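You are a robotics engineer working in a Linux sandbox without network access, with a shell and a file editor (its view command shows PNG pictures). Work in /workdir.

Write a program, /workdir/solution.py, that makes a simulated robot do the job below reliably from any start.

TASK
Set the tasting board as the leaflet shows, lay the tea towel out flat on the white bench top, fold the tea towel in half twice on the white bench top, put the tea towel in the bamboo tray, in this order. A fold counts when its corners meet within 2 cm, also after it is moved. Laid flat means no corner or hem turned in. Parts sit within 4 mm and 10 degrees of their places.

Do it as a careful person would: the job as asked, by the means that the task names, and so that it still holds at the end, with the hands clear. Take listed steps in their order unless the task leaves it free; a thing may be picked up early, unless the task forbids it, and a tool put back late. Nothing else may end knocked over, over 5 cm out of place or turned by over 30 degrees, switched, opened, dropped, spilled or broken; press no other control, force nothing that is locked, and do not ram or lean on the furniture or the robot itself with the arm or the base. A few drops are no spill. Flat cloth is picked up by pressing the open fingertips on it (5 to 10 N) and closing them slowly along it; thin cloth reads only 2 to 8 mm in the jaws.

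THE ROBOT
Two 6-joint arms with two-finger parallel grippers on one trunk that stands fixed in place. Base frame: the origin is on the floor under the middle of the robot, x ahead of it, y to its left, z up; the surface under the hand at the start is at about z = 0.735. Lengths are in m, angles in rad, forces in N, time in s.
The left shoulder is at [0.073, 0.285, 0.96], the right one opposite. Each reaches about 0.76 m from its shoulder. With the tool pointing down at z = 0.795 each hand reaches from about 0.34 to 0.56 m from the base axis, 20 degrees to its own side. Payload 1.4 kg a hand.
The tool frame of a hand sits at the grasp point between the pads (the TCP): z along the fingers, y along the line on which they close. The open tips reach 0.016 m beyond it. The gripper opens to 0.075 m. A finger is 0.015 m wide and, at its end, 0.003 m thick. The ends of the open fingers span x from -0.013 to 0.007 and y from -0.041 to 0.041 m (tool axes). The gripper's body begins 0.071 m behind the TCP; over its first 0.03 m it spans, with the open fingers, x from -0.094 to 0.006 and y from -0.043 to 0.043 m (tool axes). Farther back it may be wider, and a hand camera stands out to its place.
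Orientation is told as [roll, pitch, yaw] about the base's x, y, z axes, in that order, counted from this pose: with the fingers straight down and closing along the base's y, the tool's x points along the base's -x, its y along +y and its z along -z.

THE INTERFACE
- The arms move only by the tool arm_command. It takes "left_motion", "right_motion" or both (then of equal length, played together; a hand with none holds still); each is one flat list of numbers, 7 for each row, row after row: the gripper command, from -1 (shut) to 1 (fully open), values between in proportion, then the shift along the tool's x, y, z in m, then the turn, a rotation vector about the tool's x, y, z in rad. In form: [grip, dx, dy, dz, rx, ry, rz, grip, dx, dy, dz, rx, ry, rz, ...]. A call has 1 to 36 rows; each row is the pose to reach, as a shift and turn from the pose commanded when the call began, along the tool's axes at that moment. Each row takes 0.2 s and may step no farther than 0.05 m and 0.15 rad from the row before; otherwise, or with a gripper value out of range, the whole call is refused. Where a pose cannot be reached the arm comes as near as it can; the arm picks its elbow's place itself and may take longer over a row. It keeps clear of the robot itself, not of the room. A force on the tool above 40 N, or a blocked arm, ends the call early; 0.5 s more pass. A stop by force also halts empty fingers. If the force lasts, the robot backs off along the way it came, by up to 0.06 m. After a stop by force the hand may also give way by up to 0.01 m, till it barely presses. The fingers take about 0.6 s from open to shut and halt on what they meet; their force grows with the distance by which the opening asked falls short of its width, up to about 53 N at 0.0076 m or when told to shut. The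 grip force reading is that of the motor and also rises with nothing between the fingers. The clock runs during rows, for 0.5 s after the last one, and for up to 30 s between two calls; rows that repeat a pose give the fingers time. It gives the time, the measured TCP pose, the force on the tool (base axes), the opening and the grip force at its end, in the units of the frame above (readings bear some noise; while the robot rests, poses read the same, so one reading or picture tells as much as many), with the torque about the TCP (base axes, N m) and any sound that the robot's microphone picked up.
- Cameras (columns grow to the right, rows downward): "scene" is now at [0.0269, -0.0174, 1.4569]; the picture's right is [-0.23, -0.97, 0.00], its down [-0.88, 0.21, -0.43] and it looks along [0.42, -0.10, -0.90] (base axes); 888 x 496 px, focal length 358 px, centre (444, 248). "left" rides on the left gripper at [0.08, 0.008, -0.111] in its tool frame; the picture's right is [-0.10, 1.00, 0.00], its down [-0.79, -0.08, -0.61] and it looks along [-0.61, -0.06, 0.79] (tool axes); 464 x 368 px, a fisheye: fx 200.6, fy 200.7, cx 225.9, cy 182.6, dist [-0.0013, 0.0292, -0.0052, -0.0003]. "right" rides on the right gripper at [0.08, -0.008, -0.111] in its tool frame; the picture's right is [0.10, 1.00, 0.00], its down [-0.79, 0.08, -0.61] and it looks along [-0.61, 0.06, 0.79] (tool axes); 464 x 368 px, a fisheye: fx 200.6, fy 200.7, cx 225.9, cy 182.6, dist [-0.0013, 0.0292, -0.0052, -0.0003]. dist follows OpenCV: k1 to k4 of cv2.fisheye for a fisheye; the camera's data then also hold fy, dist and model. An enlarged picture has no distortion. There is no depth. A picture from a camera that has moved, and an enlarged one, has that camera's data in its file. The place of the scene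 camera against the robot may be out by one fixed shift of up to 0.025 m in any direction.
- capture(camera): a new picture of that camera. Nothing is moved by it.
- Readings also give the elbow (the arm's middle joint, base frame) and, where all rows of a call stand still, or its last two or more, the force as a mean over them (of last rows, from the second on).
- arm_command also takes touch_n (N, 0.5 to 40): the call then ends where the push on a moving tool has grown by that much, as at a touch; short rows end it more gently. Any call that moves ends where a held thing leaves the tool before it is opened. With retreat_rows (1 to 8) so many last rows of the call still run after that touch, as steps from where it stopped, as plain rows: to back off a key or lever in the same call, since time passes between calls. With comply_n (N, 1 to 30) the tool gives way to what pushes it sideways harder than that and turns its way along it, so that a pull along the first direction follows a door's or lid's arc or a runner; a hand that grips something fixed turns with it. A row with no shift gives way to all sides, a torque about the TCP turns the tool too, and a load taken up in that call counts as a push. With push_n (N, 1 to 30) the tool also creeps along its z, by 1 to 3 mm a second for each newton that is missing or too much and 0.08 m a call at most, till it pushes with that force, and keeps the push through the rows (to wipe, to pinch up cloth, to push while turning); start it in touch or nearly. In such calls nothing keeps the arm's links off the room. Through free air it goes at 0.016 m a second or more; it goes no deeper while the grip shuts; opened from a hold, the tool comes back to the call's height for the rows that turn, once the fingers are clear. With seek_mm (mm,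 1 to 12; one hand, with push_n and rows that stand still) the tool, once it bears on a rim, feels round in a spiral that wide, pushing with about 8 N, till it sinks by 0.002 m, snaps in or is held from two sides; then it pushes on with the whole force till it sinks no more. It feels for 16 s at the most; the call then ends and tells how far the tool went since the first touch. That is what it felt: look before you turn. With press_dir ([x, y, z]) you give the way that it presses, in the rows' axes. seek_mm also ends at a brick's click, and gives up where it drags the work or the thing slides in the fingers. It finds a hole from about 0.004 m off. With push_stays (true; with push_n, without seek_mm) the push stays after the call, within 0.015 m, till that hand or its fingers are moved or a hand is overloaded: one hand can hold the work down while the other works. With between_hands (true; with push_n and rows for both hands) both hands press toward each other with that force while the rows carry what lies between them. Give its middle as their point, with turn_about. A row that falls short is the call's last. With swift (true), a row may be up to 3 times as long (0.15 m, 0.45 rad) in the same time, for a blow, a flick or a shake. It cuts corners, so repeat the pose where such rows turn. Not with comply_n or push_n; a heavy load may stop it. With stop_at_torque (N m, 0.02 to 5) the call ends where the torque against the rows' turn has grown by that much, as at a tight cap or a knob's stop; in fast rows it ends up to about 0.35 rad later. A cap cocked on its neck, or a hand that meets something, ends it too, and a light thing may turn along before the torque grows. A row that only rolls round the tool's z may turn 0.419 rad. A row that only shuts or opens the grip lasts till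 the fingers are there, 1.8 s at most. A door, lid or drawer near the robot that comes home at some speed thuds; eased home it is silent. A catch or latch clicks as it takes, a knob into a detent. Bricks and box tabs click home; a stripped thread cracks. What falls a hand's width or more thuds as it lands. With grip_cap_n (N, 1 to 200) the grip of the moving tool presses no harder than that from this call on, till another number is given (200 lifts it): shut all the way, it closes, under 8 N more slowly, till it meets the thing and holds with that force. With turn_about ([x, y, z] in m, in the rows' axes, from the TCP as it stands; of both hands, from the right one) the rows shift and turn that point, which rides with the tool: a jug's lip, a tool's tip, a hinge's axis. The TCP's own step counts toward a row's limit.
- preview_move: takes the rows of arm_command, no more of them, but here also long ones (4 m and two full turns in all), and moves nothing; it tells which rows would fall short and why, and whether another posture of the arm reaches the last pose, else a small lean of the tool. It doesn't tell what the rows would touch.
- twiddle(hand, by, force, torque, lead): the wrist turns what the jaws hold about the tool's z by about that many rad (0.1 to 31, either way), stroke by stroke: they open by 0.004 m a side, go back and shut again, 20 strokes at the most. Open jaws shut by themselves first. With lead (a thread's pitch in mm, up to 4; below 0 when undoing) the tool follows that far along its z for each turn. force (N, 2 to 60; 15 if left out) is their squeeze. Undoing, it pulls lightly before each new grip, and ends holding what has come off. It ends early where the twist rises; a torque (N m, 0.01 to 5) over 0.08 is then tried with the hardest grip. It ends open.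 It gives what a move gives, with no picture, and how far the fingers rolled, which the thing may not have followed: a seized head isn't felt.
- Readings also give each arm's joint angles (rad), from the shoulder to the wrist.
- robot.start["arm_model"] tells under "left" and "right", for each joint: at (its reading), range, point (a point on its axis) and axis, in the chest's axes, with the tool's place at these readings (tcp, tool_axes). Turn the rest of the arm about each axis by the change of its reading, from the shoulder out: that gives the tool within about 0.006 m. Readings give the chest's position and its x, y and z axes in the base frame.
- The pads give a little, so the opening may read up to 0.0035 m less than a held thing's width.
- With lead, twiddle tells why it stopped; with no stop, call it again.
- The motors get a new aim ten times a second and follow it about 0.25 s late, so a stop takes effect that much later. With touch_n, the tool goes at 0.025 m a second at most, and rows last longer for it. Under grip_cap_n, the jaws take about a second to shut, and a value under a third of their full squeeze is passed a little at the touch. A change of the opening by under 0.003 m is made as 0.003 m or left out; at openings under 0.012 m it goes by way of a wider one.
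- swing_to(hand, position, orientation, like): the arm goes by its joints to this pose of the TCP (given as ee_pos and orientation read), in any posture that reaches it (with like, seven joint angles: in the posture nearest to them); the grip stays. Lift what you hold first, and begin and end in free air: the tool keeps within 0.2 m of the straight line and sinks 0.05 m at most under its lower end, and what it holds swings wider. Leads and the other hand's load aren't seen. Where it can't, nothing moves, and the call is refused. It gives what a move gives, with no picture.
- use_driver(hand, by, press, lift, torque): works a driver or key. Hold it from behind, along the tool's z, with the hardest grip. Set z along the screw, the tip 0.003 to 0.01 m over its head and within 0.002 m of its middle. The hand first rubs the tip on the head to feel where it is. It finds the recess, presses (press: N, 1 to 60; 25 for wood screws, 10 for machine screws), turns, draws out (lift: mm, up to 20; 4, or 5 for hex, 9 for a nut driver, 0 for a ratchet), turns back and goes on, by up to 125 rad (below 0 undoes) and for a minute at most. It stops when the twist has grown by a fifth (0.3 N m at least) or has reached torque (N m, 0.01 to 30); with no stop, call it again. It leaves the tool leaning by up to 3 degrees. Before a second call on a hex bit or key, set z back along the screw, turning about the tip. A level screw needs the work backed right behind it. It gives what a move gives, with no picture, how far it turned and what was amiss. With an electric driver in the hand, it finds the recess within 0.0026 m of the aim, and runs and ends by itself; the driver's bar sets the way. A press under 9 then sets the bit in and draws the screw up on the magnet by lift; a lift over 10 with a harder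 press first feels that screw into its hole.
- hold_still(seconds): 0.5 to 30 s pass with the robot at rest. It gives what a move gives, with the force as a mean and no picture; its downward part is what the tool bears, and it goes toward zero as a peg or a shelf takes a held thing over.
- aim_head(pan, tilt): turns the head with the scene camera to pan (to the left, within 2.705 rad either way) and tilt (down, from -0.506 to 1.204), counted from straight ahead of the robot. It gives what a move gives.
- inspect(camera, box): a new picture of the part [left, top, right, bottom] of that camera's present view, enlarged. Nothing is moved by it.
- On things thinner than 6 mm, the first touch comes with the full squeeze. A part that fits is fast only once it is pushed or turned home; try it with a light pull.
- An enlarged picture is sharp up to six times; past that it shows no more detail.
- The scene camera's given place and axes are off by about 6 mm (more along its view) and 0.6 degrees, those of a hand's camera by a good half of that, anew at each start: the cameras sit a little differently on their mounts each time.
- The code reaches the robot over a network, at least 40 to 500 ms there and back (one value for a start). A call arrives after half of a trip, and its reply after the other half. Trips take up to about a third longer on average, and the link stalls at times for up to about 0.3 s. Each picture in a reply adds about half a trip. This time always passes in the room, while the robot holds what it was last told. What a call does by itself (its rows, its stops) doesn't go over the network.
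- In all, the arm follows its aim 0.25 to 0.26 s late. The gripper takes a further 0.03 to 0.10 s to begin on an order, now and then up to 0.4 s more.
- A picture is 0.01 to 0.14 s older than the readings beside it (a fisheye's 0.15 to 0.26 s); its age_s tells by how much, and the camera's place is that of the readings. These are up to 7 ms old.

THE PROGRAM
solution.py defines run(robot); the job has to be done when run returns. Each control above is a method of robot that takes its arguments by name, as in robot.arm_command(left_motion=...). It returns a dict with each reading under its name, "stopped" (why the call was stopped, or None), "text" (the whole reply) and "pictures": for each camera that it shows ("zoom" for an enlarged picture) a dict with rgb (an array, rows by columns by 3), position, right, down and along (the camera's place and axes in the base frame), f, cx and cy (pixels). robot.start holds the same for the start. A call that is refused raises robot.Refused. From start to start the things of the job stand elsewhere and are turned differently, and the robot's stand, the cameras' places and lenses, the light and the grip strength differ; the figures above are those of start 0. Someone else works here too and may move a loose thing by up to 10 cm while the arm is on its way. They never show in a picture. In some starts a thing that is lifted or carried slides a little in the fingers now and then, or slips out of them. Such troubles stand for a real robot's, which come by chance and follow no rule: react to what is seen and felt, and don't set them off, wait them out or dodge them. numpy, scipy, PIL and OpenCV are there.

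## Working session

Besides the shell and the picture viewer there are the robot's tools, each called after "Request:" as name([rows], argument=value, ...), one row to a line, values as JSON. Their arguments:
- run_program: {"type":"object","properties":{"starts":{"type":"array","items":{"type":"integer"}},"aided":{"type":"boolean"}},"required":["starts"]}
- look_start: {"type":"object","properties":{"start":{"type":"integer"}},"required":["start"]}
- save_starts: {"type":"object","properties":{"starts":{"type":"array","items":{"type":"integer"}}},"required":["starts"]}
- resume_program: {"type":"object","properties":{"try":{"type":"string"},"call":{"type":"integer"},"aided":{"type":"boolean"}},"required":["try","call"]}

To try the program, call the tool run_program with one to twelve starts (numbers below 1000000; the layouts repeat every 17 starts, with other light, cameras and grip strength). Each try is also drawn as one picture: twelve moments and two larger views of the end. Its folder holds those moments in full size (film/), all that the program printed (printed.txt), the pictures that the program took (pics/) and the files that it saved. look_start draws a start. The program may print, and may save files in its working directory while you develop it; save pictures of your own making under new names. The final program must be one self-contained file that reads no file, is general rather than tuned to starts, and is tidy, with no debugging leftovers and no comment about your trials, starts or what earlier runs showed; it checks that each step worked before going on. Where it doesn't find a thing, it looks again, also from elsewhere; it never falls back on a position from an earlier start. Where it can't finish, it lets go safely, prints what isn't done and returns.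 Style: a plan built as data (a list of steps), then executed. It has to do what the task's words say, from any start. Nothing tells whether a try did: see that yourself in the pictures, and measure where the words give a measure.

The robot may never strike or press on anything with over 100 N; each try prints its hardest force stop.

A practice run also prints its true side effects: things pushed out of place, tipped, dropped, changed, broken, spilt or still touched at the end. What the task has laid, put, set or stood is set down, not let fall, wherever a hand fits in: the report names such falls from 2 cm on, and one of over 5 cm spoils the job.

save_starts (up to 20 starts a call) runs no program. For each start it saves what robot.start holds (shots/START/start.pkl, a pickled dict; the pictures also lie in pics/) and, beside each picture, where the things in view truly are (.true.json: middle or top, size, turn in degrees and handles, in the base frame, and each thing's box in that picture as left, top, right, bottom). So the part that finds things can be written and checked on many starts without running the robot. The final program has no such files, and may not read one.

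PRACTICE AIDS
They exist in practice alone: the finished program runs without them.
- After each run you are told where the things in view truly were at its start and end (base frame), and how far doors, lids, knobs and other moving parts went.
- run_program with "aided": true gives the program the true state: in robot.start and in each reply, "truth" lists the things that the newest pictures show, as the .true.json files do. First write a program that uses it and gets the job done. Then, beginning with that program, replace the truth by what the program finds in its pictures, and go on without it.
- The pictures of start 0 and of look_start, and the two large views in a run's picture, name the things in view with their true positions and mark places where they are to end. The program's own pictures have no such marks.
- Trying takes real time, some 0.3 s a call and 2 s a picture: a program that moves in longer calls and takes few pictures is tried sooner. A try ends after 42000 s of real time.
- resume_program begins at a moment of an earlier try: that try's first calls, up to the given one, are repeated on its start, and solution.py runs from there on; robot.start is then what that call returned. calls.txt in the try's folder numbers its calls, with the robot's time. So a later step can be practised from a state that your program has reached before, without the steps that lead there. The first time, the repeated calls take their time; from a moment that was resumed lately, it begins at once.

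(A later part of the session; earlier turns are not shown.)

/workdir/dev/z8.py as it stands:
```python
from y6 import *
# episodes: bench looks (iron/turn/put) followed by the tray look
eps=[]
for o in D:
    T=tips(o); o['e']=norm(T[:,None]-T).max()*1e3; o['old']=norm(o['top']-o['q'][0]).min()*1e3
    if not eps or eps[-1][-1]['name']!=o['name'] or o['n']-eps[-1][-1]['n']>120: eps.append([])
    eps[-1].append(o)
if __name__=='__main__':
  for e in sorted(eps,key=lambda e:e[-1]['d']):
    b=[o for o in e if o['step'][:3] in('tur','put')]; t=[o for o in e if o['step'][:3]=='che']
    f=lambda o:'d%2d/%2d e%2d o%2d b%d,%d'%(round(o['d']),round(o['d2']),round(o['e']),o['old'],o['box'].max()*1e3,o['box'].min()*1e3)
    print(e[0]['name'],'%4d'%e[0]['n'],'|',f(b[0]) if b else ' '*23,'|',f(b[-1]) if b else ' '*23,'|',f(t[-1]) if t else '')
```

```bash
cd /workdir; cat src/i_hands.py
```

```text
# ---------------------------------------------------------------- holding cloth

LAYER = 0.0018  # what a pinched layer reads in the jaws
BACK = 0.006  # how far a pinch goes back inward as it is set down
SLIP = 1.05  # how much farther the fingers turn than the towel that they press on
TAUT = 0.008  # how far a hand that walks out to a corner leads its fingers, so that it pushes no wrinkle in
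LOWEST_VIEW = 0.055  # a camera nearer to the bench than this sees the towel too nearly edge-on
MOST_STRAY = 0.022  # a sighting that puts a hand farther than this from its usual offset is mistaken
HOLDING_BALLS = hand_balls(0.02)
CLOTH_LEANS = (0.0, 0.12, 0.25, 0.38, 0.5, 0.62, 0.72, 0.8)
MORE_DIP = (0.0, -0.04, 0.03)  # for the first, second and third try at a pinch

# A place to pinch: the spot between the open fingertips, the way from the inner finger to the outer one, the opening,
# what a turn from the best way costs, how much farther inward the hand stands when it is shut, the angle by which the
# outer finger is the lower one, the opening at which the fingers stop pressing, and the range of layers for a good hold.
Nip = namedtuple("Nip", "spot way opening cost slide dip gathered bite", defaults=(0.0, 0.0, 0.0, 0.0, (0.35, np.inf)))
Pinch = namedtuple("Pinch", "ease nip tool")


def tips_at(point, R):
    """The tool's pose with the lowest edge of its fingertips at a point."""
    return Pose(np.asarray(point, float) - tips_of(Pose(np.zeros(3), R)), R)


def tips_of(pose):
    return pose([0.0065 * np.clip(-4 * pose.R[2, 0], -1, 1), 0, TIP])


def when_shut(nip, tool):
    return tool.shifted(at(-nip.slide * nip.way, 0))


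def pinch_options(job, room, hand, nips):
    """The ways for a hand to pinch at one of these nips, the best first."""
    balls, options = hand_balls(nips[0].opening), []
    for nip, half, lean in itertools.product(nips, (0, np.pi), CLOTH_LEANS):
        yaw, dip = wrap(bearing(nip.way) + np.pi / 2 + half), nip.dip + (nip.dip > 0) * MORE_DIP[job.misses[hand] % 3]
        tool = tips_at(at(nip.spot, BENCH_Z + 0.001), rot(at(dip * across(nip.way), 0)) @ tool_axes(yaw, lean))
        reach = min(job.rig.slack(hand, tool), job.rig.slack(hand, when_shut(nip, tool)) if nip.slide else np.inf)
        reach = min(reach, job.rig.slack(hand, tool.shifted(0.05 * UP)) + 0.15) / 0.6 if reach > 0 else 0.0
        clear = room.gap(tool, balls) / 0.012 if reach > 0 else 0.0
        if clear > 0.1:
            cost = 0.4 * lean ** 2 + nip.cost + 0.12 * abs(wrap(yaw - facing_out(hand, nip.spot)))
            cost += sum(0.3 for who, tried in job.failed
                        if who == hand and norm(tried.p - tool.p) < 0.015 and norm(rotvec(tried.R.T @ tool.R)) < 0.2)
            options.append(Pinch(min(reach, clear, 1.0) - cost, nip, tool))
    return sorted(options, key=lambda option: -option.ease)


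def plan_pinches(job, nips, tray_open=False, spare=0.0):
    """The best pinches among these nips (by hand) that leave the arms room for each other; None if there are none."""
    if not all(nips.values()):
        return None
    room, balls = Room(job.blocks(tray_open=tray_open)), hand_balls(0.05)
    options = [pinch_options(job, room, hand, each)[:24] for hand, each in nips.items()]
    best = (-np.inf, None)
    for choice in sorted(itertools.product(*options), key=lambda pinches: -sum(each.ease for each in pinches)):
        ease, pinches = sum(each.ease for each in choice), dict(zip(nips, choice))
        if ease <= best[0]:
            break
        gap = 1.0 if len(choice) == 1 else job.rig.gap({hand: each.tool for hand, each in pinches.items()}, balls) - spare
        if 0.004 < gap < 1 and choice[0].nip.slide:
            gap = min(gap, job.rig.gap({hand: when_shut(each.nip, each.tool) for hand, each in pinches.items()}, HOLDING_BALLS))
        if gap > 0.004:
            best = max(best, (ease - 30 * max(0.025 - gap, 0), pinches), key=lambda option: option[0])
    return best[1]


def ease_of(pinches):
    return min(each.ease for each in pinches.values()) if pinches else -9.0


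def can_pinch(job, pinches):
    """Whether the robot would bring the hands to these pinches and let them press."""
    return job.rig.can_go({hand: job.way_to(hand, each.tool) + [each.tool.shifted(by * UP) for by in (0.04, 0.0, -0.02)]
                           for hand, each in pinches.items()})


def checked_pinches(job, nips, **options):
    """The best pinches among these nips that the robot would make; None if there are none."""
    for _ in range(4):
        pinches = plan_pinches(job, nips, **options)
        if not pinches or can_pinch(job, pinches):
            return pinches
        alone = [hand for hand, each in pinches.items() if not can_pinch(job, {hand: each})]
        job.failed += [(hand, pinches[hand].tool) for hand in alone or pinches]
    return None


def easiest_pinch(job, nips, **options):
    """The best pinch among these nips for either hand, with the other one out of the way; None if there is none."""
    hands = sorted(SIDES, key=lambda hand: -ease_of(plan_pinches(job, {hand: nips}, **options)))
    for hand in hands:
        job.park([OTHER[hand]])
        pinches = checked_pinches(job, {hand: nips}, **options)
        if pinches:
            return pinches
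    return None


def camera_height(tool):
    return tool([0.08, 0, -0.111])[2] - BENCH_Z


def lies_low(job, cloth):
    """Whether the towel is folded or nearly spread out, and not in a heap."""
    return bool(job.folds) or cloth.area > 0.7 * TOWEL_SIDE ** 2


def sight_cloth(job, hand, cloth, spot, shift, tilt=0.0):
    """Sets a hand right by the towel's outline round a spot, as both cameras see it; a flat towel also tells its tilt."""
    if camera_height(job.rig.pose(hand)) < LOWEST_VIEW:
        return
    reach, tilt = (0.32, tilt) if lies_low(job, cloth) else (0.08, 0.0)
    view, edge, known = job.hand_view(hand), cloth.edge_near(spot, reach), upright(at(spot, cloth.chart.z))
    hidden = job.finger_mask(hand, view) + opened((view.light < 0.3) & ~is_cloth(view), 2)
    fit = fit_pose([view], lambda eye, _: [edge], known, [*shift, tilt, tilt, 0.015], [0.014, 0.009, 0.005, 0.003],
                   [hidden], near=0.002)
    dbg("cloth seen", hand, (fit.pose.p - known.p) * 1e3, np.degrees(rotvec(fit.pose.R)), fit.share)
    if fit.share > 0.45 and norm((job.stray(hand) + known.p - fit.pose.p)[:2]) < MOST_STRAY:
        job.rig.register(hand, [view], fit.pose, known)
        job.twists[hand] += [job.rig.twist[hand]] * (tilt > 0)
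        job.rig.twist[hand] = np.median(job.twists[hand], 0)


def find_fingertip(view, clouds, expected):
    """How far a fingertip stands from where it is thought to be in a picture from above, and how well it shows.

    The hand is given as clouds of points round its parts, that finger first."""
    tip = clouds[0][:4].mean(0)
    chart = Chart(tip, 0.05, 0.0005, tip[2])
    finger, hand = (chart.draw(view, view.covered(parts, 0)) > 0.5 for parts in (clouds[:1], clouds))
    near = norm(chart.points - tip) < 0.016
    inside, around = finger & near, ~hand & near
    if not inside.any() or around.sum() < 0.42 * near.sum():
        return np.zeros(3), 0.0
    brightest = min(np.percentile(chart.draw(view, view.light)[finger], 40) + 0.22, 0.6)
    dark = chart.draw(view, (view.teal < 0.78 * np.percentile(view.teal, 90)) & (view.light < brightest) & ~is_wood(view))
    score = cv2.filter2D(dark, -1, inside / inside.sum() - around / around.sum())
    stray = norm((chart.points - tip - expected)[..., :2]) / MOST_STRAY
    column, row = cv2.minMaxLoc(score - 0.3 * stray ** 2)[3]
    return at(chart.place([column, row]) - tip[:2], 0), score[row, column] * (stray[row, column] < 1)


def sight_tips(job, hand):
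    """Sets a hand right by its nearer fingertip as the scene camera sees it; False if that doesn't show."""
    rig, tool = job.rig, job.rig.pose(hand)
    fingers = [tool(cloud) for cloud in finger_clouds(rig.width(hand) - 0.002)]  # the rim mirrors the towel
    finger = min(fingers, key=lambda each: norm(each[0] - job.scene.pose.p))
    body = tool(list(itertools.product((-0.094, 0.006), (-0.043, 0.043), (-0.071, -0.1))))
    view = rig.zoom("scene", job.scene, finger[0] + 0.06 * np.concatenate([np.eye(3), -np.eye(3)]))
    shift, score = find_fingertip(view, [finger, body], -job.stray(hand))
    dbg("tip seen", hand, shift * 1e3, score, (job.stray(hand) + shift) * 1e3)
    if score > 0.7:
        rig.offset[hand] = rig.offset[hand] + shift
    return score > 0.7


def sight_close(job, hand, cloth, spot, height_slack):
    """Sets a hand right that is close over the towel."""
    if not (lies_low(job, cloth) and sight_tips(job, hand)):
        sight_cloth(job, hand, cloth, spot, [0.005, 0.005, height_slack])


def push_on(rig, ways, **options):
    """Moves hands through poses, going on where the robot stops because cloth has left the fingers."""
    for _ in range(4):
        try:
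            return rig.move(ways, **options)
        except Stopped as stop:
            if "left the" not in str(stop):
                raise
        hand, way = next(iter(ways.items()))
        passed = np.argmin([norm(pose.p - rig.pose(hand).p) for pose in way])
        ways = {hand: way[min(passed + 1, len(way) - 1):] for hand, way in ways.items()}
        options["pace"] = np.min(options.get("pace", 0.03))
    raise Trouble("the cloth keeps catching on the fingers")


def sweep(rig, shifts, opening, rows):
    """Opens or shuts fingers that press on the cloth while the hands shift along it."""
    starts, done = {hand: (rig.reading(hand), rig.lead(hand), rig.opening[hand]) for hand in shifts}, 0
    for _ in range(4):
        try:
            return rig.play(rig.spaced({
                hand: [(rig.ahead(hand, pose.shifted(share * at(shifts[hand], 0)), lead), width + share * (opening - width))
                       for share in np.arange(done + 1, rows + 1) / rows] for hand, (pose, lead, width) in starts.items()}))
        except Stopped as stop:
            if "left the" not in str(stop):
                raise
        share = min((rig.width(hand) - width) / (opening - width or 1.0) for hand, (_, _, width) in starts.items())
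        done = int(np.clip(share * rows, done, rows - 1))
    raise Trouble("the cloth keeps catching on the fingers")


def come_over(job, cloth, pinches):
    """Brings hands over their pinches, and sets them right by the towel."""
    rig = job.rig
    opening = max(each.nip.opening for each in pinches.values())
    for hand in pinches:
        rig.offset[hand] = rig.offset[hand] - job.stray(hand)
    job.come_to({hand: drawn_in(rig, hand, each.tool.shifted(max(0.035, 0.095 - camera_height(each.tool)) * UP), 0.05)
                 for hand, each in pinches.items()}, opening)
    for hand, each in pinches.items():
        if each.nip.opening < opening:
            rig.grip([hand], each.nip.opening)
        sight_cloth(job, hand, cloth, each.nip.spot, [0.007, 0.007, 0.003], 0.01)


def press_on(job, cloth, pinches, force, within, layers=1):
    """Sets the fingertips down on the towel by eye, within so much of their spots, and presses."""
    rig = job.rig
    come_over(job, cloth, pinches)
    push_on(rig, {hand: [each.tool.shifted(0.018 * UP)] for hand, each in pinches.items()}, pace=0.012)
    for hand, each in pinches.items():
        spot, tool, bias = each.nip.spot, each.tool.shifted(0.001 * (layers - 1) * UP), np.zeros(3)
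        for more in (2, 1, 0):
            for _ in range(4):
                rig.settle(hand, tool.shifted(bias + (0.006 + 0.002 * layers) * UP))
                sight_close(job, hand, cloth, spot, 0.002)
                dbg("hover", hand, (rig.pose(hand).p - tool.p - bias) * 1e3)
                if norm((rig.pose(hand).p - tool.p - bias)[:2]) < within:
                    break
            rig.settle(hand, rig.pose(hand).at_height(tool.p[2]), sink=True, press=force)
            sunk = tool.p[2] - rig.pose(hand).p[2]
            if rig.state[hand + "_contact_force"][2] > 4:
                rig.offset[hand] = rig.offset[hand] + sunk * UP
            sight_close(job, hand, cloth, spot, 0.0005)
            miss = at(rig.pose(hand).p - tool.p, 0)
            dbg("pressed", hand, sunk * 1e3, (rig.pose(hand).p - tool.p) * 1e3, rig.state[hand + "_contact_force"])
            if not more or abs(miss[:2] @ each.nip.way) < 1.2 * within and norm(miss) < 2 * within:
                break
            bias = bias - 0.5 * miss
            push_on(rig, {hand: [rig.pose(hand).shifted(0.008 * UP)]})
    dbg("TRUE", "pressed")


def pinch(job, cloth, pinches, force, within, layers=1):
    """Presses the open fingertips on the towel, shuts them along it and lifts them a little."""
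    rig = job.rig
    job.failed += [(hand, each.tool) for hand, each in pinches.items()]
    press_on(job, cloth, pinches, force, within, layers)
    slides = {hand: each.nip.slide * each.nip.way for hand, each in pinches.items()}
    job.outer = {hand: np.sign(each.tool.R[:2, 1] @ each.nip.way) for hand, each in pinches.items() if each.nip.slide}
    gathered = min(each.nip.gathered for each in pinches.values())
    sweep(rig, {hand: -slide for hand, slide in slides.items()}, gathered, 12)
    if gathered:
        dbg("TRUE", "gathered", [job.hand_view(h) and 0 for h in pinches])
        push_on(rig, {hand: [rig.pose(hand)] for hand in pinches}, opening=0.0)
    rig.grip(pinches, 0.0, rows=2, grip_cap_n=200)
    dbg("TRUE", "shut")
    for hand in pinches:
        job.misses[hand] = (job.misses[hand] + 1) * (rig.width(hand) < 0.35 * LAYER)
    if not all(each.nip.bite[0] < rig.width(hand) / LAYER < each.nip.bite[1] for hand, each in pinches.items()):
        if gathered:
            push_on(rig, {hand: [rig.pose(hand)] for hand in pinches}, press=0.6 * force)
        sweep(rig, {hand: 1.2 * slide for hand, slide in slides.items()}, max(each.nip.opening for each in pinches.values()), 8)
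        dbg("TRUE", "undone")
        lift_off(job, pinches)
        raise Trouble("the fingers didn't get a good hold of the towel")
    job.turned_over = False
    for hand in pinches:
        job.offsets[hand].append(rig.offset[hand])
    haul(job, {hand: [rig.pose(hand).shifted(0.015 * UP)] for hand in pinches}, pace=0.008)
    dbg("TRUE", "lifted")
    del job.failed[-len(pinches):]


def haul(job, ways, **options):
    """Moves hands that hold the towel, and checks that they still do."""
    push_on(job.rig, ways, **options)
    if min(job.rig.width(hand) for hand in ways) < 0.35 * LAYER:
        raise Trouble("the fingers don't hold the towel")


HOLDING_TRIALS = sorted((abs(tilt) + 2 * abs(turn), tilt, turn)
                        for tilt in np.arange(-4, 12) * 0.12 for turn in np.arange(-5, 6) * 0.25)


def holding_at(job, room, hand, point, R):
    """The strain and the pose of a hand with its fingertips at a point and axes as like R as the arm can have them."""
    now, out, best = job.rig.pose(hand), facing_out(hand, point), (np.inf, None)
    axis, rolled = -at(across(heading(out)), 0), wrap(tool_yaw(now) - facing_out(hand, now.p))
    rolled += wrap(tool_yaw(Pose(point, R)) - out - rolled)
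    too_far = rolled - np.clip(rolled, -2.2, 2.2)  # the wrist can't roll on round the back
    for cost, tilt, turn in HOLDING_TRIALS:
        if cost >= best[0]:
            break
        pose = tips_at(point, rot(axis * tilt) @ rot(UP * (turn - too_far)) @ R)
        cost += 3 * max(0.5 - job.rig.slack(hand, pose), 0)
        if cost < best[0]:
            low = (pose(HOLDING_BALLS[:, :3])[:, 2] - HOLDING_BALLS[:, 3])[HOLDING_BALLS[:, 2] < -0.04].min()
            cost += 150 * (max(0.012 - room.gap(pose, HOLDING_BALLS), 0) + max(BENCH_Z + 0.014 - low, 0))
            best = min(best, (cost, pose), key=lambda option: option[0])
    return best[0] + 2 * abs(too_far), best[1]


def along(job, points, axes):
    """Ways (by hand) for fingertips that go through points, with axes like these."""
    room = Room(job.blocks(tray_open=True))
    return {hand: [holding_at(job, room, hand, point, axes[hand])[1] for point in points[hand]] for hand in points}


def release(job, slides, opening):
    """Opens the fingers as they slide on, and lifts them clear."""
    rig = job.rig
    push_on(rig, {hand: [rig.pose(hand).shifted(at(slide, 0))] for hand, slide in slides.items()}, opening=opening, pace=0.008)
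    rig.grip(slides, opening, rows=2)
    dbg("TRUE", "opened")
    lift_off(job, slides)


def lift_off(job, hands):
    rig, job.outer = job.rig, {}
    up = {hand: job.over(hand, rig.pose(hand), rig.pose(hand).p[2] + 0.05, 0.02) for hand in hands}
    push_on(rig, {hand: [up[hand], aside] for hand, aside in job.parted(up).items()}, pace=0.015)


def free_stroke(job, hand, shift, opening):
    """As much of a level shift as a hand has room and reach for."""
    room, balls, pose = Room(job.blocks(tray_open=True)), hand_balls(opening), job.rig.pose(hand)
    return next((by for by in np.linspace(at(shift, 0), 0, 12)
                 if room.gap(pose.shifted(by), balls) > 0.004 and job.rig.slack(hand, pose.shifted(by)) > 0), np.zeros(3))


def smooth_out(job, hands, opening, onward):
    """Undoes the pinches: presses them on the bench and opens the fingers as they stroke outward and draw the towel on."""
    rig = job.rig
    outward = {hand: job.outer[hand] * unit(rig.pose(hand).R[:2, 1]) for hand in hands}
    down = {hand: rig.pose(hand).shifted(at(-BACK * way, BENCH_Z + 0.001 - tips_of(rig.pose(hand))[2]))
            for hand, way in outward.items()}
    rig.move({hand: [pose] for hand, pose in down.items()}, pace=0.007, then_press=5.0)
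    dbg("TRUE", "down")
    sweep(rig, {hand: free_stroke(job, hand, (opening / 2 + BACK + 0.004) * way + onward, opening)
                for hand, way in outward.items()}, opening, 8)
    dbg("TRUE", "opened")
    lift_off(job, outward)


def upper_side(pose):
    """The way from the lower finger of a tilted hand to the upper one."""
    return pose.R[:, 1] * np.clip(pose.R[2, 1] / 0.2, -1, 1)


def slip_out(job, hands, steps, opening):
    """Lifts the upper finger of tilted hands off the towel and draws the lower one out from under it, by these steps."""
    rig = job.rig
    push_on(rig, {hand: [rig.pose(hand).shifted(upper_side(rig.pose(hand)) * opening / 2)] for hand in hands},
            opening=opening, pace=0.004)
    rig.grip(hands, opening, rows=3)
    dbg("TRUE", "opened")
    poses = {hand: rig.pose(hand) for hand in hands}
    push_on(rig, along(job, {hand: tips_of(pose) + np.array(steps) for hand, pose in poses.items()},
                       {hand: pose.R for hand, pose in poses.items()}), pace=0.01)
    dbg("TRUE", "out")
    lift_off(job, hands)


def sliding_way(tool, middle, shift, turn):
    """The poses that shift a tool, then turn it about the towel's middle; both at once would tip it onto one finger."""
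    shares = ((0.5, 0.0), (1.0, 0.0), (1.0, 0.25), (1.0, 0.5), (1.0, 0.75), (1.0, 1.0))
    return [upright(at(middle + moved * shift, 0), turned * SLIP * turn) @ tool.shifted(at(-middle, 0)) for moved, turned in shares]


def slide_towel(job, cloth, layers, turn, goal):
    """Presses the open fingertips on the towel's middle, slides that to a goal and turns it; or by half, if need be."""
    rig, room, balls, box = job.rig, Room(job.blocks(tray_open=True)), hand_balls(FULL_OPENING), cloth.box()
    middle, long = cloth.core(0.03), np.argmax(sides_of(box))
    nips = [Nip(middle, heading(bearing(box[long - 3] - box[long]) + angle), FULL_OPENING, 0.3 * abs(angle))
            for angle in np.arange(-1, 3) * np.pi / 4]
    options = []
    for hand in SIDES:
        for each, share in itertools.product(pinch_options(job, room, hand, nips), (1.0, 0.5)):
            way = sliding_way(each.tool, middle, share * (goal - cloth.middle), share * turn)
            ease = min(min(rig.slack(hand, pose) / 0.6, room.gap(pose, balls) / 0.012) for pose in way)
            options.append((min(ease, 1.0) + each.ease + 3 * share if ease > 0 else -np.inf, hand, each, way, share * turn))
    ease, hand, each, way, turn = max(options, key=lambda option: option[0], default=[-np.inf] * 5)
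    if ease == -np.inf:
        raise Trouble("the towel's middle is out of reach")
    dbg("slide", hand, ease, turn, middle, way[-1].p, tool_yaw(each.tool))
    press_on(job, cloth, {hand: each}, 7.0, 0.012, layers)
    for poses, force in ((way[:2], 6.0), (way[2:], 12.0)):
        push_on(rig, {hand: [pose.at_height(rig.pose(hand).p[2]) for pose in poses]}, pace=0.01, turn=0.08, press=force)
        dbg("TRUE", "slid", rig.state[hand + "_contact_force"], rig.state[hand + "_moment"])
    lift_off(job, [hand])
    job.folds, job.turned_over = [heading(bearing(way) + turn) for way in job.folds], False


def walk_fingers(job, hand, level, tip, way, stances):
    """Takes a hand that presses on the towel through stances on the way out to a corner's tip.

    A stance is the hand's dip from its level axes, which it takes first, and how far the two fingers are from the tip."""
    rig = job.rig
    for (_, *before), (dip, *after) in zip(stances, stances[1:]):
        for inner, outer in (before, after):
            middle = at(tip - ((inner + outer) / 2 - TAUT) * way, tips_of(rig.pose(hand))[2])
            push_on(rig, {hand: [tips_at(middle, rot(at(dip * across(way), 0)) @ level)]},
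                    opening=inner - outer, pace=0.004, turn=0.05, press=9.0)
        dbg("TRUE", "stance", inner, outer, 1e3 * ((tip - tips_of(rig.pose(hand))[:2]) @ way - (inner + outer) / 2))
```

```bash
cd /workdir; cat src/j_towel.py
```

```text
# ---------------------------------------------------------------- laying the towel out flat

INSET = 0.011  # how far inside the towel's edge the fingertips stand
CORNER_OPENINGS, HEM_OPENING = (0.041, 0.048), 0.043
CORNER_DIP, HEM_DIP = 0.015, 0.025  # how much the hand tilts so that the finger which gathers the cloth bears on it
STRIP = 0.024  # how far from the hem the outer fingers stand when the towel is taken by it
SWEEP = 0.07  # the pace at which a hanging hem meets the bench, so that it bends away behind even if it is curled
SKIM = 0.06  # how much the hand tilts so that the finger which irons a corner passes just over the towel
ARCH_SPANS, ARCH = (0.024, 0.031, 0.038, 0.045), 0.0055  # the openings from which the fingers arch a corner, and by how much
RIDGE = 0.004  # how much more a hem may fall short once it has been pulled out as far as it goes
HIGHEST_TIPS = np.array([0.012, 0.018, 0.018, 0.012])  # a near corner that stands higher would hook under in the fold
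SPLAY = 0.028  # how far the fingers go inward as they come down on a raised hem
DRAW_ON = 0.015  # how far the towel is drawn on as it is let go
LEAST_APART = 0.16  # how far the hands keep apart while the towel hangs from them
FAR_SIDE, NEAR_SIDE = 1, 3


def look_at_towel(job, layers=1):
    view = job.survey()
    points = cloth_points(view, job.bench)
    close = job.rig.zoom("scene", view, np.concatenate([points + 0.03 * way for way in (*np.eye(3), *-np.eye(3))]))
    dbg("TRUE", "look")
    return Cloth(close, points, BENCH_Z + 0.001 * layers)


def border_of(corners):
    return np.concatenate([np.linspace(a, b, 6, endpoint=False) for a, b in zip(corners, np.roll(corners, -1, 0))])


def choose_place(job):
    """The pose for the flat towel that has the most room round it and its corners in easy reach."""
    room, half = Room(job.blocks()), TOWEL_SIDE / 2
    rim = border_of(SQUARE * half)
    run_up = np.linspace([half + 0.07, -half], [half + 0.07, half], 6)

    def cost(place):
        border, corners = place(lifted(rim, 0.0)), place(lifted(SQUARE * half, 0.0))
        reach = norm((corners - [shoulder(hand) for hand in ("right", "right", "left", "left")])[:, :2])
        shortfalls = [0.08 - room.distance(border).min(), 0.04 - room.distance(place(lifted(run_up, 0.0))).min(),
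                      0.06 + beyond_edge(job.bench, BENCH_HALF, corners).max(), 0.3 - corners[:, 0].min(),
                      reach.max() - 0.52, 0.1 * abs(place.yaw)]
        return np.maximum(shortfalls, 0) ** 2 @ [1.5, 0.5, 2, 1, 1, 1]

    best = min((upright([x, y, BENCH_Z], yaw) for x in np.arange(0.36, 0.52, 0.01) for y in np.arange(-0.2, 0.4, 0.015)
                for yaw in np.arange(-4, 5) * 0.1), key=cost)
    if room.distance(best(lifted(rim, 0.0))).min() < 0:
        raise Undone("there is no room for the flat towel where both hands reach it")
    return best


def corner_nips(cloth, opening, point, along_edge, along_side):
    """The nips with the outer finger in a corner, from the directions of the edge to be held and of the other one."""
    outer, nips, side = cloth.inset(point, INSET), [], np.sign(cross(along_edge, along_side))
    for angle in np.arange(-1, 8) * np.pi / 12 + 0.05:
        inward = heading(bearing(along_edge) + side * angle)
        if cloth.depth_at(outer + np.outer([0.5, 1], opening * inward)).min() > 0.6 * INSET:
            nips.append(Nip(outer + opening / 2 * inward, -inward, opening, 0.9 * abs(angle - np.pi / 4), opening / 2, CORNER_DIP))
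    return nips


def on_creases(job, cloth, *corners):
    """On how many of the towel's likely creases these corners lie together."""
    return sum(min((corner.point - cloth.middle) @ way for corner in corners) > 0.02
               for way, area in job.creases if cloth.area < area)


def pair_worth(job, cloth, a, b):
    """How likely two corners, b next along the outline from a, are the ends of one hem."""
    apart = norm(a.point - b.point)
    length = min(apart / TOWEL_SIDE, 1.0) if apart < 1.12 * TOWEL_SIDE else 0.3
    trust = (a.trust + 0.1) * (b.trust + 0.1) * 0.1 ** on_creases(job, cloth, a, b)
    return trust * length / (1 + min(cloth.bow(a, b) / 0.04, 1.5))


def choose_corners(job, cloth, opening, doubt):
    """Pinches at the two corners that promise to open the towel most; None if no two are in reach.

    Doubt mixes the choice up."""
    corners = [corner._replace(trust=corner.trust * math.exp(doubt * job.chance.normal())) for corner in cloth.corners()]
    pairs = sorted(itertools.permutations(corners, 2), key=lambda pair: -pair_worth(job, cloth, *pair))
    best = (0.0, None)
    for a, b in pairs[:14]:
        worth = pair_worth(job, cloth, a, b)
        if worth < best[0]:
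            break
        nips = [corner_nips(cloth, opening, a.point, a.ahead, a.back), corner_nips(cloth, opening, b.point, b.back, b.ahead)]
        for hands, edge in ((("left", "right"), a.point - b.point), (("right", "left"), b.point - a.point)):
            turn = abs(wrap(bearing(edge) - np.pi / 2))
            pinches = plan_pinches(job, dict(zip(hands, nips))) if turn < 1.75 else None
            merit = worth * np.clip(ease_of(pinches) + 0.5 - 0.25 * turn, 0.05, 1.0)
            if pinches and merit > best[0] and can_pinch(job, pinches):
                best = (merit, pinches, a.trust, b.trust)
    dbg("pair", best[0], *best[2:], *[(h, p.nip.spot.round(3).tolist(), round(tool_yaw(p.tool), 2), round(p.ease, 2)) for h, p in (best[1] or {}).items()])
    return best[1]


def shake_out(job, cloth, layers):
    """Lifts the towel with one hand, by a loose corner if it can, and trails it down across its place."""
    place, room, opening = job.place, Room(job.blocks(tray_open=True)), max(CORNER_OPENINGS)
    nips = [nip._replace(cost=nip.cost + 0.5 * (1 - corner.trust) + 0.6 * on_creases(job, cloth, corner))
            for corner in cloth.corners() for nip in corner_nips(cloth, opening, corner.point, corner.ahead, corner.back)]
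    nips += [Nip(cloth.core(0.04), heading(angle), opening, 1.5, opening / 2, CORNER_DIP) for angle in np.arange(4) * np.pi / 4]
    pinches = easiest_pinch(job, nips, tray_open=True)
    if not pinches:
        raise Trouble("no hand reaches the towel")
    pinch(job, cloth, pinches, 7.0, 0.005, layers)
    job.creases, job.mended = [], {}
    (hand, (_, nip, tool)), = pinches.items()
    way, out = job.outer[hand] * place.R[:2, 1], facing_out(hand, nip.spot)
    turn, top = wrap(tool_yaw(tool) - out) + wrap(out - place.yaw), place.p[:2] - 0.14 * way
    steps = [(nip.spot + share * (top - nip.spot), rise, (1 - share) * turn)
             for share, rise in ((0.0, 0.1), (0.15, 0.25), (0.55, 0.36), (1.0, 0.38))]
    steps += [(top + by * way, rise, 0.0) for by, rise in ((0.14, 0.19), (0.24, 0.05), (0.27, 0.02))]
    haul(job, {hand: [holding_at(job, room, hand, at(point, BENCH_Z + rise), tool_axes(place.yaw + angle, 0.1))[1]
                      for point, rise, angle in steps]})
    dbg("TRUE", "laid")
    smooth_out(job, [hand], opening, DRAW_ON * way)


def held_edge(points):
    """The middle between the hands' points, and the way from the right one to the left one."""
    return (points["left"] + points["right"]) / 2, (points["left"] - points["right"])[:2]


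def side_by_side(job, middles, edge, axes):
    """Ways for the hands that hold the ends of an edge; they turn toward parallel where they would come too close."""
    room, ways = Room(job.blocks(tray_open=True)), {hand: [] for hand in SIDES}
    toe = {hand: wrap(bearing(R[:, 1]) - bearing(edge)) for hand, R in axes.items()}
    for middle in middles:
        trials = ({hand: holding_at(job, room, hand, middle + side / 2 * at(edge, 0), rot(-UP * share * toe[hand]) @ axes[hand])[1]
                   for hand, side in SIDES.items()} for share in (0.0, 0.25, 0.5, 0.75, 1.0))
        tried = []
        for poses in trials:
            tried.append((job.rig.gap(poses, HOLDING_BALLS), poses))
            if tried[-1][0] > 0.008:
                break
        for hand, pose in max(tried, key=lambda trial: trial[0])[1].items():
            ways[hand].append(pose)
    return ways


def lift_by_edge(job, pinches, high, turn):
    """Lifts the held edge till its middle is at a point, turning it on the way; gives the hands' axes there."""
    middle, edge = held_edge({hand: tips_of(job.rig.pose(hand)) for hand in SIDES})
    ways = {hand: [] for hand in SIDES}
    for share, rise in ((0.05, 0.25), (0.25, 0.6), (0.6, 0.9), (1.0, 1.0)):
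        spin, point = rot(UP * turn * share), middle + (high - middle) * [share, share, rise]
        apart = max(norm(edge), min(norm(edge) + 0.12 * rise, LEAST_APART))
        step = side_by_side(job, [point], spin @ at(apart * unit(edge), 0), {hand: spin @ pinches[hand].tool.R for hand in SIDES})
        ways = {hand: way + step[hand] for hand, way in ways.items()}
    haul(job, ways)
    return {hand: way[-1].R for hand, way in ways.items()}


def hang_up(job, cloth, pinches):
    """Lifts the towel by two corners and stretches it between them over its place.

    Gives the turn that this took, and how far the hands are apart."""
    rig, place = job.rig, job.place
    pinch(job, cloth, pinches, 7.0, 0.005)
    job.creases, job.mended = [], {}
    _, edge = held_edge({hand: tips_of(rig.pose(hand)) for hand in SIDES})
    turn, high = wrap(bearing(place.R[:, 1]) - bearing(edge)), at(place.p, BENCH_Z + 1.08 * TOWEL_SIDE)
    axes, apart = lift_by_edge(job, pinches, high, turn), max(norm(edge), LEAST_APART)
    for wanted in np.arange(apart + 0.012, 1.4 * TOWEL_SIDE, 0.02):
        haul(job, side_by_side(job, [high], wanted * place.R[:, 1], axes), pace=0.01)
        apart = norm(tips_of(rig.pose("left")) - tips_of(rig.pose("right")))
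        if wanted - apart > 0.012:
            break
    dbg("TRUE", "hung", apart)
    return turn, max(apart - 0.003, LEAST_APART)


def trail_down(job, pinches, turn, apart, goal, way, length):
    """Lays the hanging towel down, going this way, till the fingertips are at a goal with so much of it behind them."""
    room, end = Room(job.blocks()), goal[2] - BENCH_Z
    axes = {hand: rot(UP * turn) @ tool_axes(tool_yaw(pinches[hand].tool), 0.1) for hand in SIDES}
    for run_up in length + np.arange(0.065, 0.01, -0.01):
        steps = ((run_up, length + 0.035), (run_up - 0.1, length - 0.035), (0.45 * length + 0.01, 0.45 * length + 0.01),
                 (0.04, end + 0.015), (0.0, end))
        ways = side_by_side(job, [at(goal - back * way, BENCH_Z + rise) for back, rise in steps], apart * job.place.R[:, 1], axes)
        if min(room.gap(poses[0], HOLDING_BALLS) for poses in ways.values()) > 0.012:
            break
    haul(job, {hand: poses[:1] for hand, poses in ways.items()}, pace=0.02)
    job.rig.grip(SIDES, 0.0, rows=5)
    dbg("TRUE", "ready", [job.rig.pose(h).R[:, 2].round(2).tolist() for h in SIDES])
    haul(job, {hand: poses[1:] for hand, poses in ways.items()}, pace=[SWEEP, 0.045, 0.035, 0.02], turn=0.25)
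    dbg("TRUE", "laid")


def lay_out(job, cloth, pinches, inset):
    """Lifts the towel by two corners, so far inside them, and lays it down again with the same face up."""
    middle, edge = held_edge({hand: each.nip.spot for hand, each in pinches.items()})
    way, opening = job.place.R[:, 0] * np.sign(cross(edge, cloth.middle - middle)), pinches["left"].nip.opening
    turn, apart = hang_up(job, cloth, pinches)
    outward = np.mean([rot(UP * turn) @ at(each.nip.way, 0) for each in pinches.values()], 0)
    length = TOWEL_SIDE - inset - opening * np.clip(outward @ way, 0, 1)
    goal = job.place.p + (length - TOWEL_SIDE / 2 - DRAW_ON) * way + (inset + 0.004 + BACK) * UP
    trail_down(job, pinches, turn, apart, goal, way, length)
    smooth_out(job, SIDES, opening, DRAW_ON * way[:2])
    job.creases = [(way[:2], 1.15 * cloth.area)]


def hem_pinches(job, cloth, square):
    """Pinches at both ends of the near hem that close across it, and how far the outer fingers are from it."""
    middles, hem = middles_of(square), unit(square[3] - square[0])
    out = unit(middles[NEAR_SIDE] - middles[FAR_SIDE])
    for inset in (STRIP, STRIP + 0.014):
        spot = cloth.edge_toward(square.mean(0), out) - (inset + HEM_OPENING / 2) * out
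        reach = {hand: min(norm(cloth.edge_toward(finger, side * hem) - finger)
                           for finger in spot + np.outer([-0.5, 0.5], HEM_OPENING * out)) for hand, side in SIDES.items()}
        nips = {hand: [Nip(spot + (reach[hand] - by) * side * hem, out, HEM_OPENING, 15 * (by - INSET), HEM_OPENING / 2, HEM_DIP)
                       for by in (INSET, INSET + 0.015)] for hand, side in SIDES.items()}
        pinches = checked_pinches(job, nips) if min(reach.values()) > 0.11 else None
        if pinches:
            return pinches, inset
    return None, None


def turn_over(job, cloth, pinches, inset):
    """Lifts the towel by its near hem and lays it down the other way up, so that what was tucked under lies on top."""
    way, length = job.place.R[:, 0], TOWEL_SIDE - inset - HEM_OPENING
    near = job.place(lifted(SQUARE[[0, 3]] * TOWEL_SIDE / 2, 0.0))
    closer = np.clip(min(-0.01 - beyond_edge(job.bench, BENCH_HALF, near).max(), near[:, 0].min() - 0.255), 0, 0.06)
    goal = job.place.p + (length - TOWEL_SIDE / 2 - closer) * way + 0.009 * UP
    trail_down(job, pinches, *hang_up(job, cloth, pinches), goal, way, length)
    release(job, {hand: 0.02 * way for hand in SIDES}, 0.02)
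    job.turned_over = True


def iron(job, cloth, gap, layers=1):
    """Takes the curl out of a corner.

    One finger pins the towel while the other strokes out over the corner, in steps; at each it arches the cloth a little."""
    wide, narrow, pin = 0.07, 0.013, max(0.06, 2.2 * gap.cut + 0.02)
    pinches = easiest_pinch(job, [Nip(gap.point - (pin - wide / 2) * way, way, wide, abs(angle), (wide - narrow) / 2, -SKIM)
                                  for angle in (-0.4, -0.2, 0.0, 0.2, 0.4) for way in [heading(bearing(gap.way) + angle)]])
    for hand, (ease, nip, tool) in (pinches or {}).items():
        start = nip._replace(spot=nip.spot - nip.slide * nip.way, opening=narrow)
        press_on(job, cloth, {hand: Pinch(ease, start, when_shut(nip, tool))}, 7.0, 0.003, layers)
        stroked = max(0.018, pin - wide)
        foot = stroked + ARCH_SPANS[0]
        stances = [(-SKIM, pin, pin - narrow), (-SKIM, pin, stroked), (SKIM, foot, stroked), (0.0, foot, stroked + ARCH)]
        for span in ARCH_SPANS[1:]:
            stances += [(-1.5 * SKIM, foot, foot - span), (0.0, foot, foot - span + ARCH)]
        walk_fingers(job, hand, rot(at(SKIM * across(nip.way), 0)) @ tool.R, gap.point, nip.way, stances)
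        lift_off(job, [hand])


def pull_hem(job, cloth, gap):
    """Pins the towel with one hand; the other comes down on a raised hem with an inward stroke that splays it, and pulls."""
    rig, out = job.rig, at(gap.way, 0)
    crest = job.scene.on_level(job.scene.project(at(gap.point - gap.size * gap.way, BENCH_Z)), BENCH_Z + 0.012)[:2]
    half = ((gap.point - crest) @ gap.way + SPLAY - 0.012) / 2
    pull = [Nip(crest + (half - SPLAY) * gap.way, across(gap.way), FULL_OPENING)]
    pin = [Nip(gap.point - 0.26 * gap.way, heading(bearing(across(gap.way)) + angle), FULL_OPENING, 0.3 * abs(angle))
           for angle in (-0.8, -0.4, 0.0, 0.4, 0.8)]
    puller = max(SIDES, key=lambda hand: ease_of(plan_pinches(job, {hand: pull, OTHER[hand]: pin}, spare=half)))
    pinches = checked_pinches(job, {puller: pull, OTHER[puller]: pin}, spare=half)
    if not pinches:
        return
    down = {hand: each.tool.shifted(-half * out * (hand == puller)) for hand, each in pinches.items()}
    come_over(job, cloth, pinches)
    for hand in SIDES:
        above = down[hand].shifted(0.021 * UP + SPLAY * out * (hand == puller))
        push_on(rig, {hand: [above]}, pace=0.012)
        sight_close(job, hand, cloth, pinches[hand].nip.spot, 0.002)
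        rig.settle(hand, above)
    dbg("TRUE", "above", puller, (rig.pose(puller).p - down[puller].p) * 1e3)
    push_on(rig, {hand: [pose] for hand, pose in down.items()}, pace=0.004, then_press=7.0)
    dbg("TRUE", "splayed", (rig.pose(puller).p - down[puller].p) * 1e3)
    push_on(rig, {puller: [rig.pose(puller).shifted(free_stroke(job, puller, 2 * half * gap.way, FULL_OPENING))]},
            pace=0.005, press=7.0)
    dbg("TRUE", "pulled", (rig.pose(puller).p - down[puller].p) * 1e3, 2e3 * half, [rig.state[h + "_contact_force"] for h in SIDES])
    lift_off(job, SIDES)


def flaws_among(gaps, leeway):
    """By the number of a gap that tells of a corner or a hem that is turned in: how large the flaw is."""
    corners = {number: gap.cut for number, gap in enumerate(gaps[:4]) if gap.cut > 0.0085 + leeway / 4 or gap.size > 0.02 + leeway}
    return corners | {number: gap.size for number, gap in enumerate(gaps) if number >= 4 and gap.size > 0.01 + leeway}


def corner_heights(job, cloth, square):
    """How high the hands' cameras show the corners' tips to stand."""
    pinches = checked_pinches(job, crease_nips(FIRST_FOLD, middles_of(square)[[0, 2]]))
    if not pinches:
        return np.zeros(4)
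    come_over(job, cloth, pinches)
    right, left = job.hand_view("right"), job.hand_view("left")
    heights = np.array([cloth.tip_height(corner, view) for corner, view in zip(square, (right, right, left, left))])
    dbg("HEIGHTS", heights * 1e3, square.round(3).tolist())
    return heights


def mend(job, cloth, gaps, flaws, tries):
    """Pulls out a hem or irons a corner, so many times or while that gains; False if there is nothing to try."""
    for number, size in sorted(flaws.items(), key=lambda flaw: (flaw[0] < 4, -flaw[1])):
        before = job.mended.setdefault(number, [])
        if 0.008 < size < 0.042 and (len(before) < tries or size < min(before) - 0.004):
            before.append(size)
            dbg("MEND", number, size)
            (iron if number < 4 else pull_hem)(job, cloth, gaps[number])
            return True
    return False


def lay_anew(job, cloth, square):
    """Lifts the towel and lays it down again: by a hem if its square is known, else by two corners, else by one."""
    on_tray = job.tray and np.mean(beyond_edge(job.tray, TRAY_HALF, lifted(cloth.line, BENCH_Z)) < 0) > 0.4
    setbacks = 6 if on_tray or len(job.creases) > 1 else job.setbacks % 7
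    job.lays, job.setbacks = job.lays + 1, job.setbacks + 1
    pinches, inset = hem_pinches(job, cloth, square) if square is not None and setbacks < 3 else (None, None)
    if pinches:
        dbg("LAY", "lay_out" if job.turned_over else "turn_over", inset)
        (lay_out if job.turned_over else turn_over)(job, cloth, pinches, inset)
    elif setbacks < 6 and (pinches := choose_corners(job, cloth, CORNER_OPENINGS[job.lays % 2], 0.1 * min(job.lays - 1, 4))):
        dbg("LAY", "lay_out", INSET)
        lay_out(job, cloth, pinches, INSET)
    else:
        dbg("LAY", "shake", on_tray)
        shake_out(job, cloth, 8 if on_tray else 2)
    job.setbacks = 0


def spread(job):
    """Lays the towel out flat: by two corners till it is open, then by a hem, over and back, till nothing is turned in."""
    for hand in SIDES:
        tune(job, hand)
    job.creases, job.folds = [(way, 0.75 * TOWEL_SIDE ** 2) for way in job.folds] or job.creases, []
    while job.has_time():
        cloth, job.place, turned = look_at_towel(job), choose_place(job), job.turned_over
        if cloth.area < (0.65 if turned else 0.8) * TOWEL_SIDE ** 2:
            lay_anew(job, cloth, None)
            continue
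        square, leeway = cloth.square(job.place.yaw, FAR_SIDE if turned else None), min(0.0002 * job.lays, 0.004)
        gaps = cloth.gaps(square)
        dbg("GAPS", turned, *[f"{g.size * 1e3:.0f}/{g.cut * 1e3:.0f}" for g in gaps[:4]], *["|" + ",".join(f"{g.size * 1e3:.0f}" for g in gaps[k:k + 3]) for k in (4, 7, 10, 13)], cloth.area / TOWEL_SIDE ** 2)
        flaws = {number: size for number, size in flaws_among(gaps, leeway).items() if number in (0, 3) or not turned}
        worst = max(gap.size for gap in gaps)
        if (worst < 0.05 or turned) and mend(job, cloth, gaps, flaws, 1):
            continue
        if not turned and not flaws_among(gaps, leeway + RIDGE):
            heights = corner_heights(job, cloth, square)
            if mend(job, cloth, gaps, {number: height for number, height in enumerate(heights) if height > 0.009}, 2):
                continue
            if (heights < HIGHEST_TIPS + leeway).all():
                job.creases, job.lays, job.curled_end = [], 0, 1.0 if heights[1] > heights[2] else -1.0
                return
        lay_anew(job, cloth, square if worst < (0.11 if turned else 0.06) else None)
    raise Undone("the towel doesn't come out flat")


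def pull_square(job):
    """Pulls the flat towel out along its shorter diagonal, since wrinkles across that would skew the folds."""
    rig, cloth = job.rig, look_at_towel(job)
    tips = np.array([gap.point for gap in cloth.gaps(cloth.square(job.place.yaw))[:4]])
    lengths = norm(tips[2:] - tips[:2])
    right, left = tips[np.argmin(lengths)::2]
    outward = {"left": unit(left - right), "right": unit(right - left)}
    nips = {hand: [Nip(tip - inset * way, heading(bearing(way) + angle), HEM_OPENING, 10 * inset + 0.2 * abs(math.cos(angle)))
                   for inset in (0.045, 0.07) for angle in np.arange(4) * np.pi / 4]
            for (hand, way), tip in zip(outward.items(), (left, right))}
    pinches = checked_pinches(job, nips) if np.ptp(lengths) > 0.008 else None
    dbg("DIAGONALS", lengths, bool(pinches))
    if pinches:
        press_on(job, cloth, pinches, 7.0, 0.008)
        push_on(rig, {hand: [rig.pose(hand).shifted(free_stroke(job, hand, 0.025 * way, HEM_OPENING))]
                      for hand, way in outward.items()}, pace=0.005, press=7.0)
        dbg("TRUE", "stretched")
        lift_off(job, SIDES)


def put_cloth_down(job, hands):
    """Lowers whatever these hands still hold of the towel onto the bench, and lets it go."""
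    rig = job.rig
    holding = [hand for hand in hands if rig.width(hand) > 0.35 * LAYER and rig.pose(hand).p[2] > BENCH_Z + 0.05]
    if len(holding) == 1:
        empty = OTHER[holding[0]]
        rig.grip([empty], 0.036)
        job.park([empty])
    if holding:
        tips = {hand: tips_of(rig.pose(hand)) for hand in holding}
        middle = sum(tips.values()) / len(tips)
        over = at(job.place.p + 0.05 * job.place.R[:, 0], max(middle[2], BENCH_Z + 0.1))
        down = at(job.place.p - 0.07 * job.place.R[:, 0], BENCH_Z + 0.02)
        points = {hand: [p + at(tip - middle, 0) for p in (over, (over + down) / 2, down)] for hand, tip in tips.items()}
        push_on(rig, along(job, points, {hand: tool_axes(tool_yaw(rig.pose(hand)), 0.1) for hand in holding}))
    holding = holding or hands
    if all(hand in job.outer and rig.pose(hand).p[2] < BENCH_Z + 0.06 for hand in holding):
        smooth_out(job, holding, HEM_OPENING, np.zeros(2))
    else:
        release(job, {hand: np.zeros(2) for hand in holding}, 0.036)
```

```bash
cd /workdir/dev; cat y6.py; python3 z8.py
```

```text
from lib import *
D=pickle.load(open('tips.pkl','rb'))
def tips(o,k=3,lim=2.45):
    line=o['line']; back,ahead=(unit(np.roll(line,j,0)-line) for j in(k,-k))
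    ang=np.arctan2(cross(ahead,back),np.sum(ahead*back,1))%(2*np.pi)
    ok=(ang==ndimage.minimum_filter1d(ang,5,mode='wrap'))&(ang<lim)&(norm(line-o['q'][0])<0.06)
    t=o['top'][np.argmin(norm(o['top']-o['q'][0]))]; t=t+0.004*unit(o['q'][0]-o['q'][2])
    return np.concatenate([line[ok],[t]])
if __name__=='__main__':
  for o in D:
    T=tips(o); o['e']=norm(T[:,None]-T).max()*1e3; o['old']=norm(o['top']-o['q'][0]).min()*1e3
  sel=[o for o in D if o['step'][:3] in('put','che') and not (o['name']=='072/270' and o['n'] in range(730,830))]
  for i,o in enumerate(sorted(sel,key=lambda o:o['d'])): print(o['name'],'%4d'%o['n'],o['step'][:3],'d %2d d2 %2d est %2d old %2d box %d'%(round(o['d']),round(o['d2']),round(o['e']),o['old'],o['box'].max()*1e3),end=' | ' if i%2==0 else '\n')
064/240  793 | d31/30 e 2 o 6 b153,151 | d29/29 e 3 o 3 b158,154 | d 8/ 6 e 0 o 4 b158,156
064/245 2865 | d34/32 e 3 o 6 b152,148 | d34/32 e 2 o 6 b157,151 | d 9/ 5 e 0 o 9 b158,151
072/262 1211 | d13/13 e 2 o 4 b154,151 | d13/13 e 0 o 8 b155,149 | d 9/ 9 e 6 o11 b154,151
068/250   88 | d13/13 e 0 o 9 b152,151 | d13/13 e 0 o 7 b156,149 | d10/10 e 0 o 7 b157,153
064/244 2796 | d12/ 9 e 3 o11 b150,150 | d12/ 9 e 8 o14 b154,152 | d11/ 8 e10 o14 b156,152
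064/249 2256 | d13/12 e 9 o 9 b150,149 | d14/10 e10 o16 b155,151 | d11/ 6 e11 o19 b155,153
072/270 2556 | d15/14 e 2 o 5 b153,149 | d14/13 e 2 o 5 b155,151 | d13/11 e18 o10 b156,153
072/264 1981 | d15/12 e 1 o11 b153,152 | d14/12 e14 o14 b159,152 | d14/11 e 9 o15 b159,153
072/267 2135 | d17/16 e 0 o 6 b157,152 | d17/16 e 0 o 8 b165,152 | d15/14 e 2 o 8 b170,152
072/266 1756 | d14/14 e 0 o 9 b150,148 | d13/13 e 2 o 8 b151,150 | d17/16 e22 o23 b161,148
072/264 1236 | d16/15 e 4 o11 b155,152 | d14/13 e11 o13 b155,153 | d17/15 e 9 o19 b155,152
072/270 1120 | d26/26 e14 o14 b161,151 | d26/26 e13 o13 b157,154 | d18/17 e17 o14 b156,154
064/244  608 | d29/29 e 1 o12 b153,151 | d30/30 e 0 o 8 b160,155 | d20/20 e 4 o 5 b161,157
072/271 1455 | d24/23 e 0 o 6 b155,152 | d24/23 e 3 o 5 b155,152 | d20/20 e20 o10 b154,153
064/248 1025 | d21/16 e 8 o14 b157,151 | d21/17 e18 o24 b154,153 | d21/14 e20 o23 b155,151
066/250  542 | d26/26 e 2 o11 b165,157 | d25/25 e26 o12 b165,152 | d21/21 e20 o21 b155,154
072/264 2896 | d14/11 e 0 o 8 b159,150 | d15/11 e 4 o 6 b154,149 | d22/21 e20 o17 b160,152
064/241 3146 | d22/13 e15 o19 b158,154 | d23/14 e25 o31 b163,150 | 
064/249 3486 | d23/23 e15 o13 b154,151 | d22/22 e22 o20 b160,153 | d24/23 e41 o22 b160,153
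064/241 2038 | d20/19 e13 o17 b155,154 | d18/16 e19 o27 b160,157 | d24/23 e26 o35 b167,160
072/267 1150 | d31/31 e18 o18 b153,150 | d31/31 e 2 o16 b156,154 | d24/24 e25 o15 b156,155
072/273 2518 |                         |                         | 
064/241  762 | d19/19 e18 o11 b156,155 | d20/20 e 5 o19 b155,152 | d24/23 e21 o26 b159,154
064/244 1842 | d27/13 e21 o30 b153,152 | d27/14 e28 o31 b153,149 | d25/15 e10 o14 b155,153
072/265  919 | d28/28 e25 o12 b153,153 | d27/27 e 3 o14 b158,153 | 
072/269  890 | d28/28 e 3 o17 b167,154 | d29/29 e24 o15 b166,152 | 
072/270  657 | d29/29 e30 o22 b162,161 | d29/29 e29 o21 b160,156 | 
072/266 2829 | d30/29 e 0 o17 b170,150 | d30/29 e 0 o17 b170,150 | 
064/249 2780 | d30/27 e 1 o 8 b165,147 | d32/28 e32 o36 b171,146 | 
064/243 2359 | d18/16 e 2 o13 b160,154 | d18/16 e12 o18 b156,153 | d33/33 e31 o33 b162,156
066/256  797 | d15/15 e 2 o 4 b153,151 | d14/14 e 3 o10 b153,151 | d33/33 e22 o31 b162,161
064/242 1153 | d34/34 e27 o14 b171,152 | d34/34 e27 o14 b171,152 | 
064/245 1109 | d34/34 e 3 o 9 b162,156 | d34/34 e 3 o 9 b162,156 | 
064/249 1543 | d27/18 e17 o23 b149,148 | d29/18 e19 o28 b154,149 | d36/30 e31 o41 b158,154
072/262  723 | d19/19 e 2 o 7 b157,151 | d19/19 e 2 o11 b160,150 | d38/37 e33 o39 b166,160
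064/248 1811 | d29/27 e18 o14 b160,155 | d32/27 e28 o30 b159,157 | d38/34 e31 o41 b167,159
064/244 1267 | d38/33 e20 o28 b157,157 | d39/33 e29 o28 b166,155 | d41/36 e41 o31 b169,148
064/248  558 | d44/44 e15 o14 b173,163 | d44/44 e15 o14 b173,163 | 
072/272 2964 | d45/45 e30 o26 b160,159 | d45/45 e32 o33 b165,161 | 
064/247  650 | d48/48 e51 o18 b167,153 | d47/47 e45 o30 b170,157 | 
066/252  527 | d50/50 e38 o15 b164,164 | d50/50 e51 o41 b170,164 | 
064/243 1293 | d33/33 e17 o 9 b158,142 | d32/31 e16 o11 b165,143 | d57/57 e 1 o 5 b163,162
072/266 1077 |                         |                         | 
```

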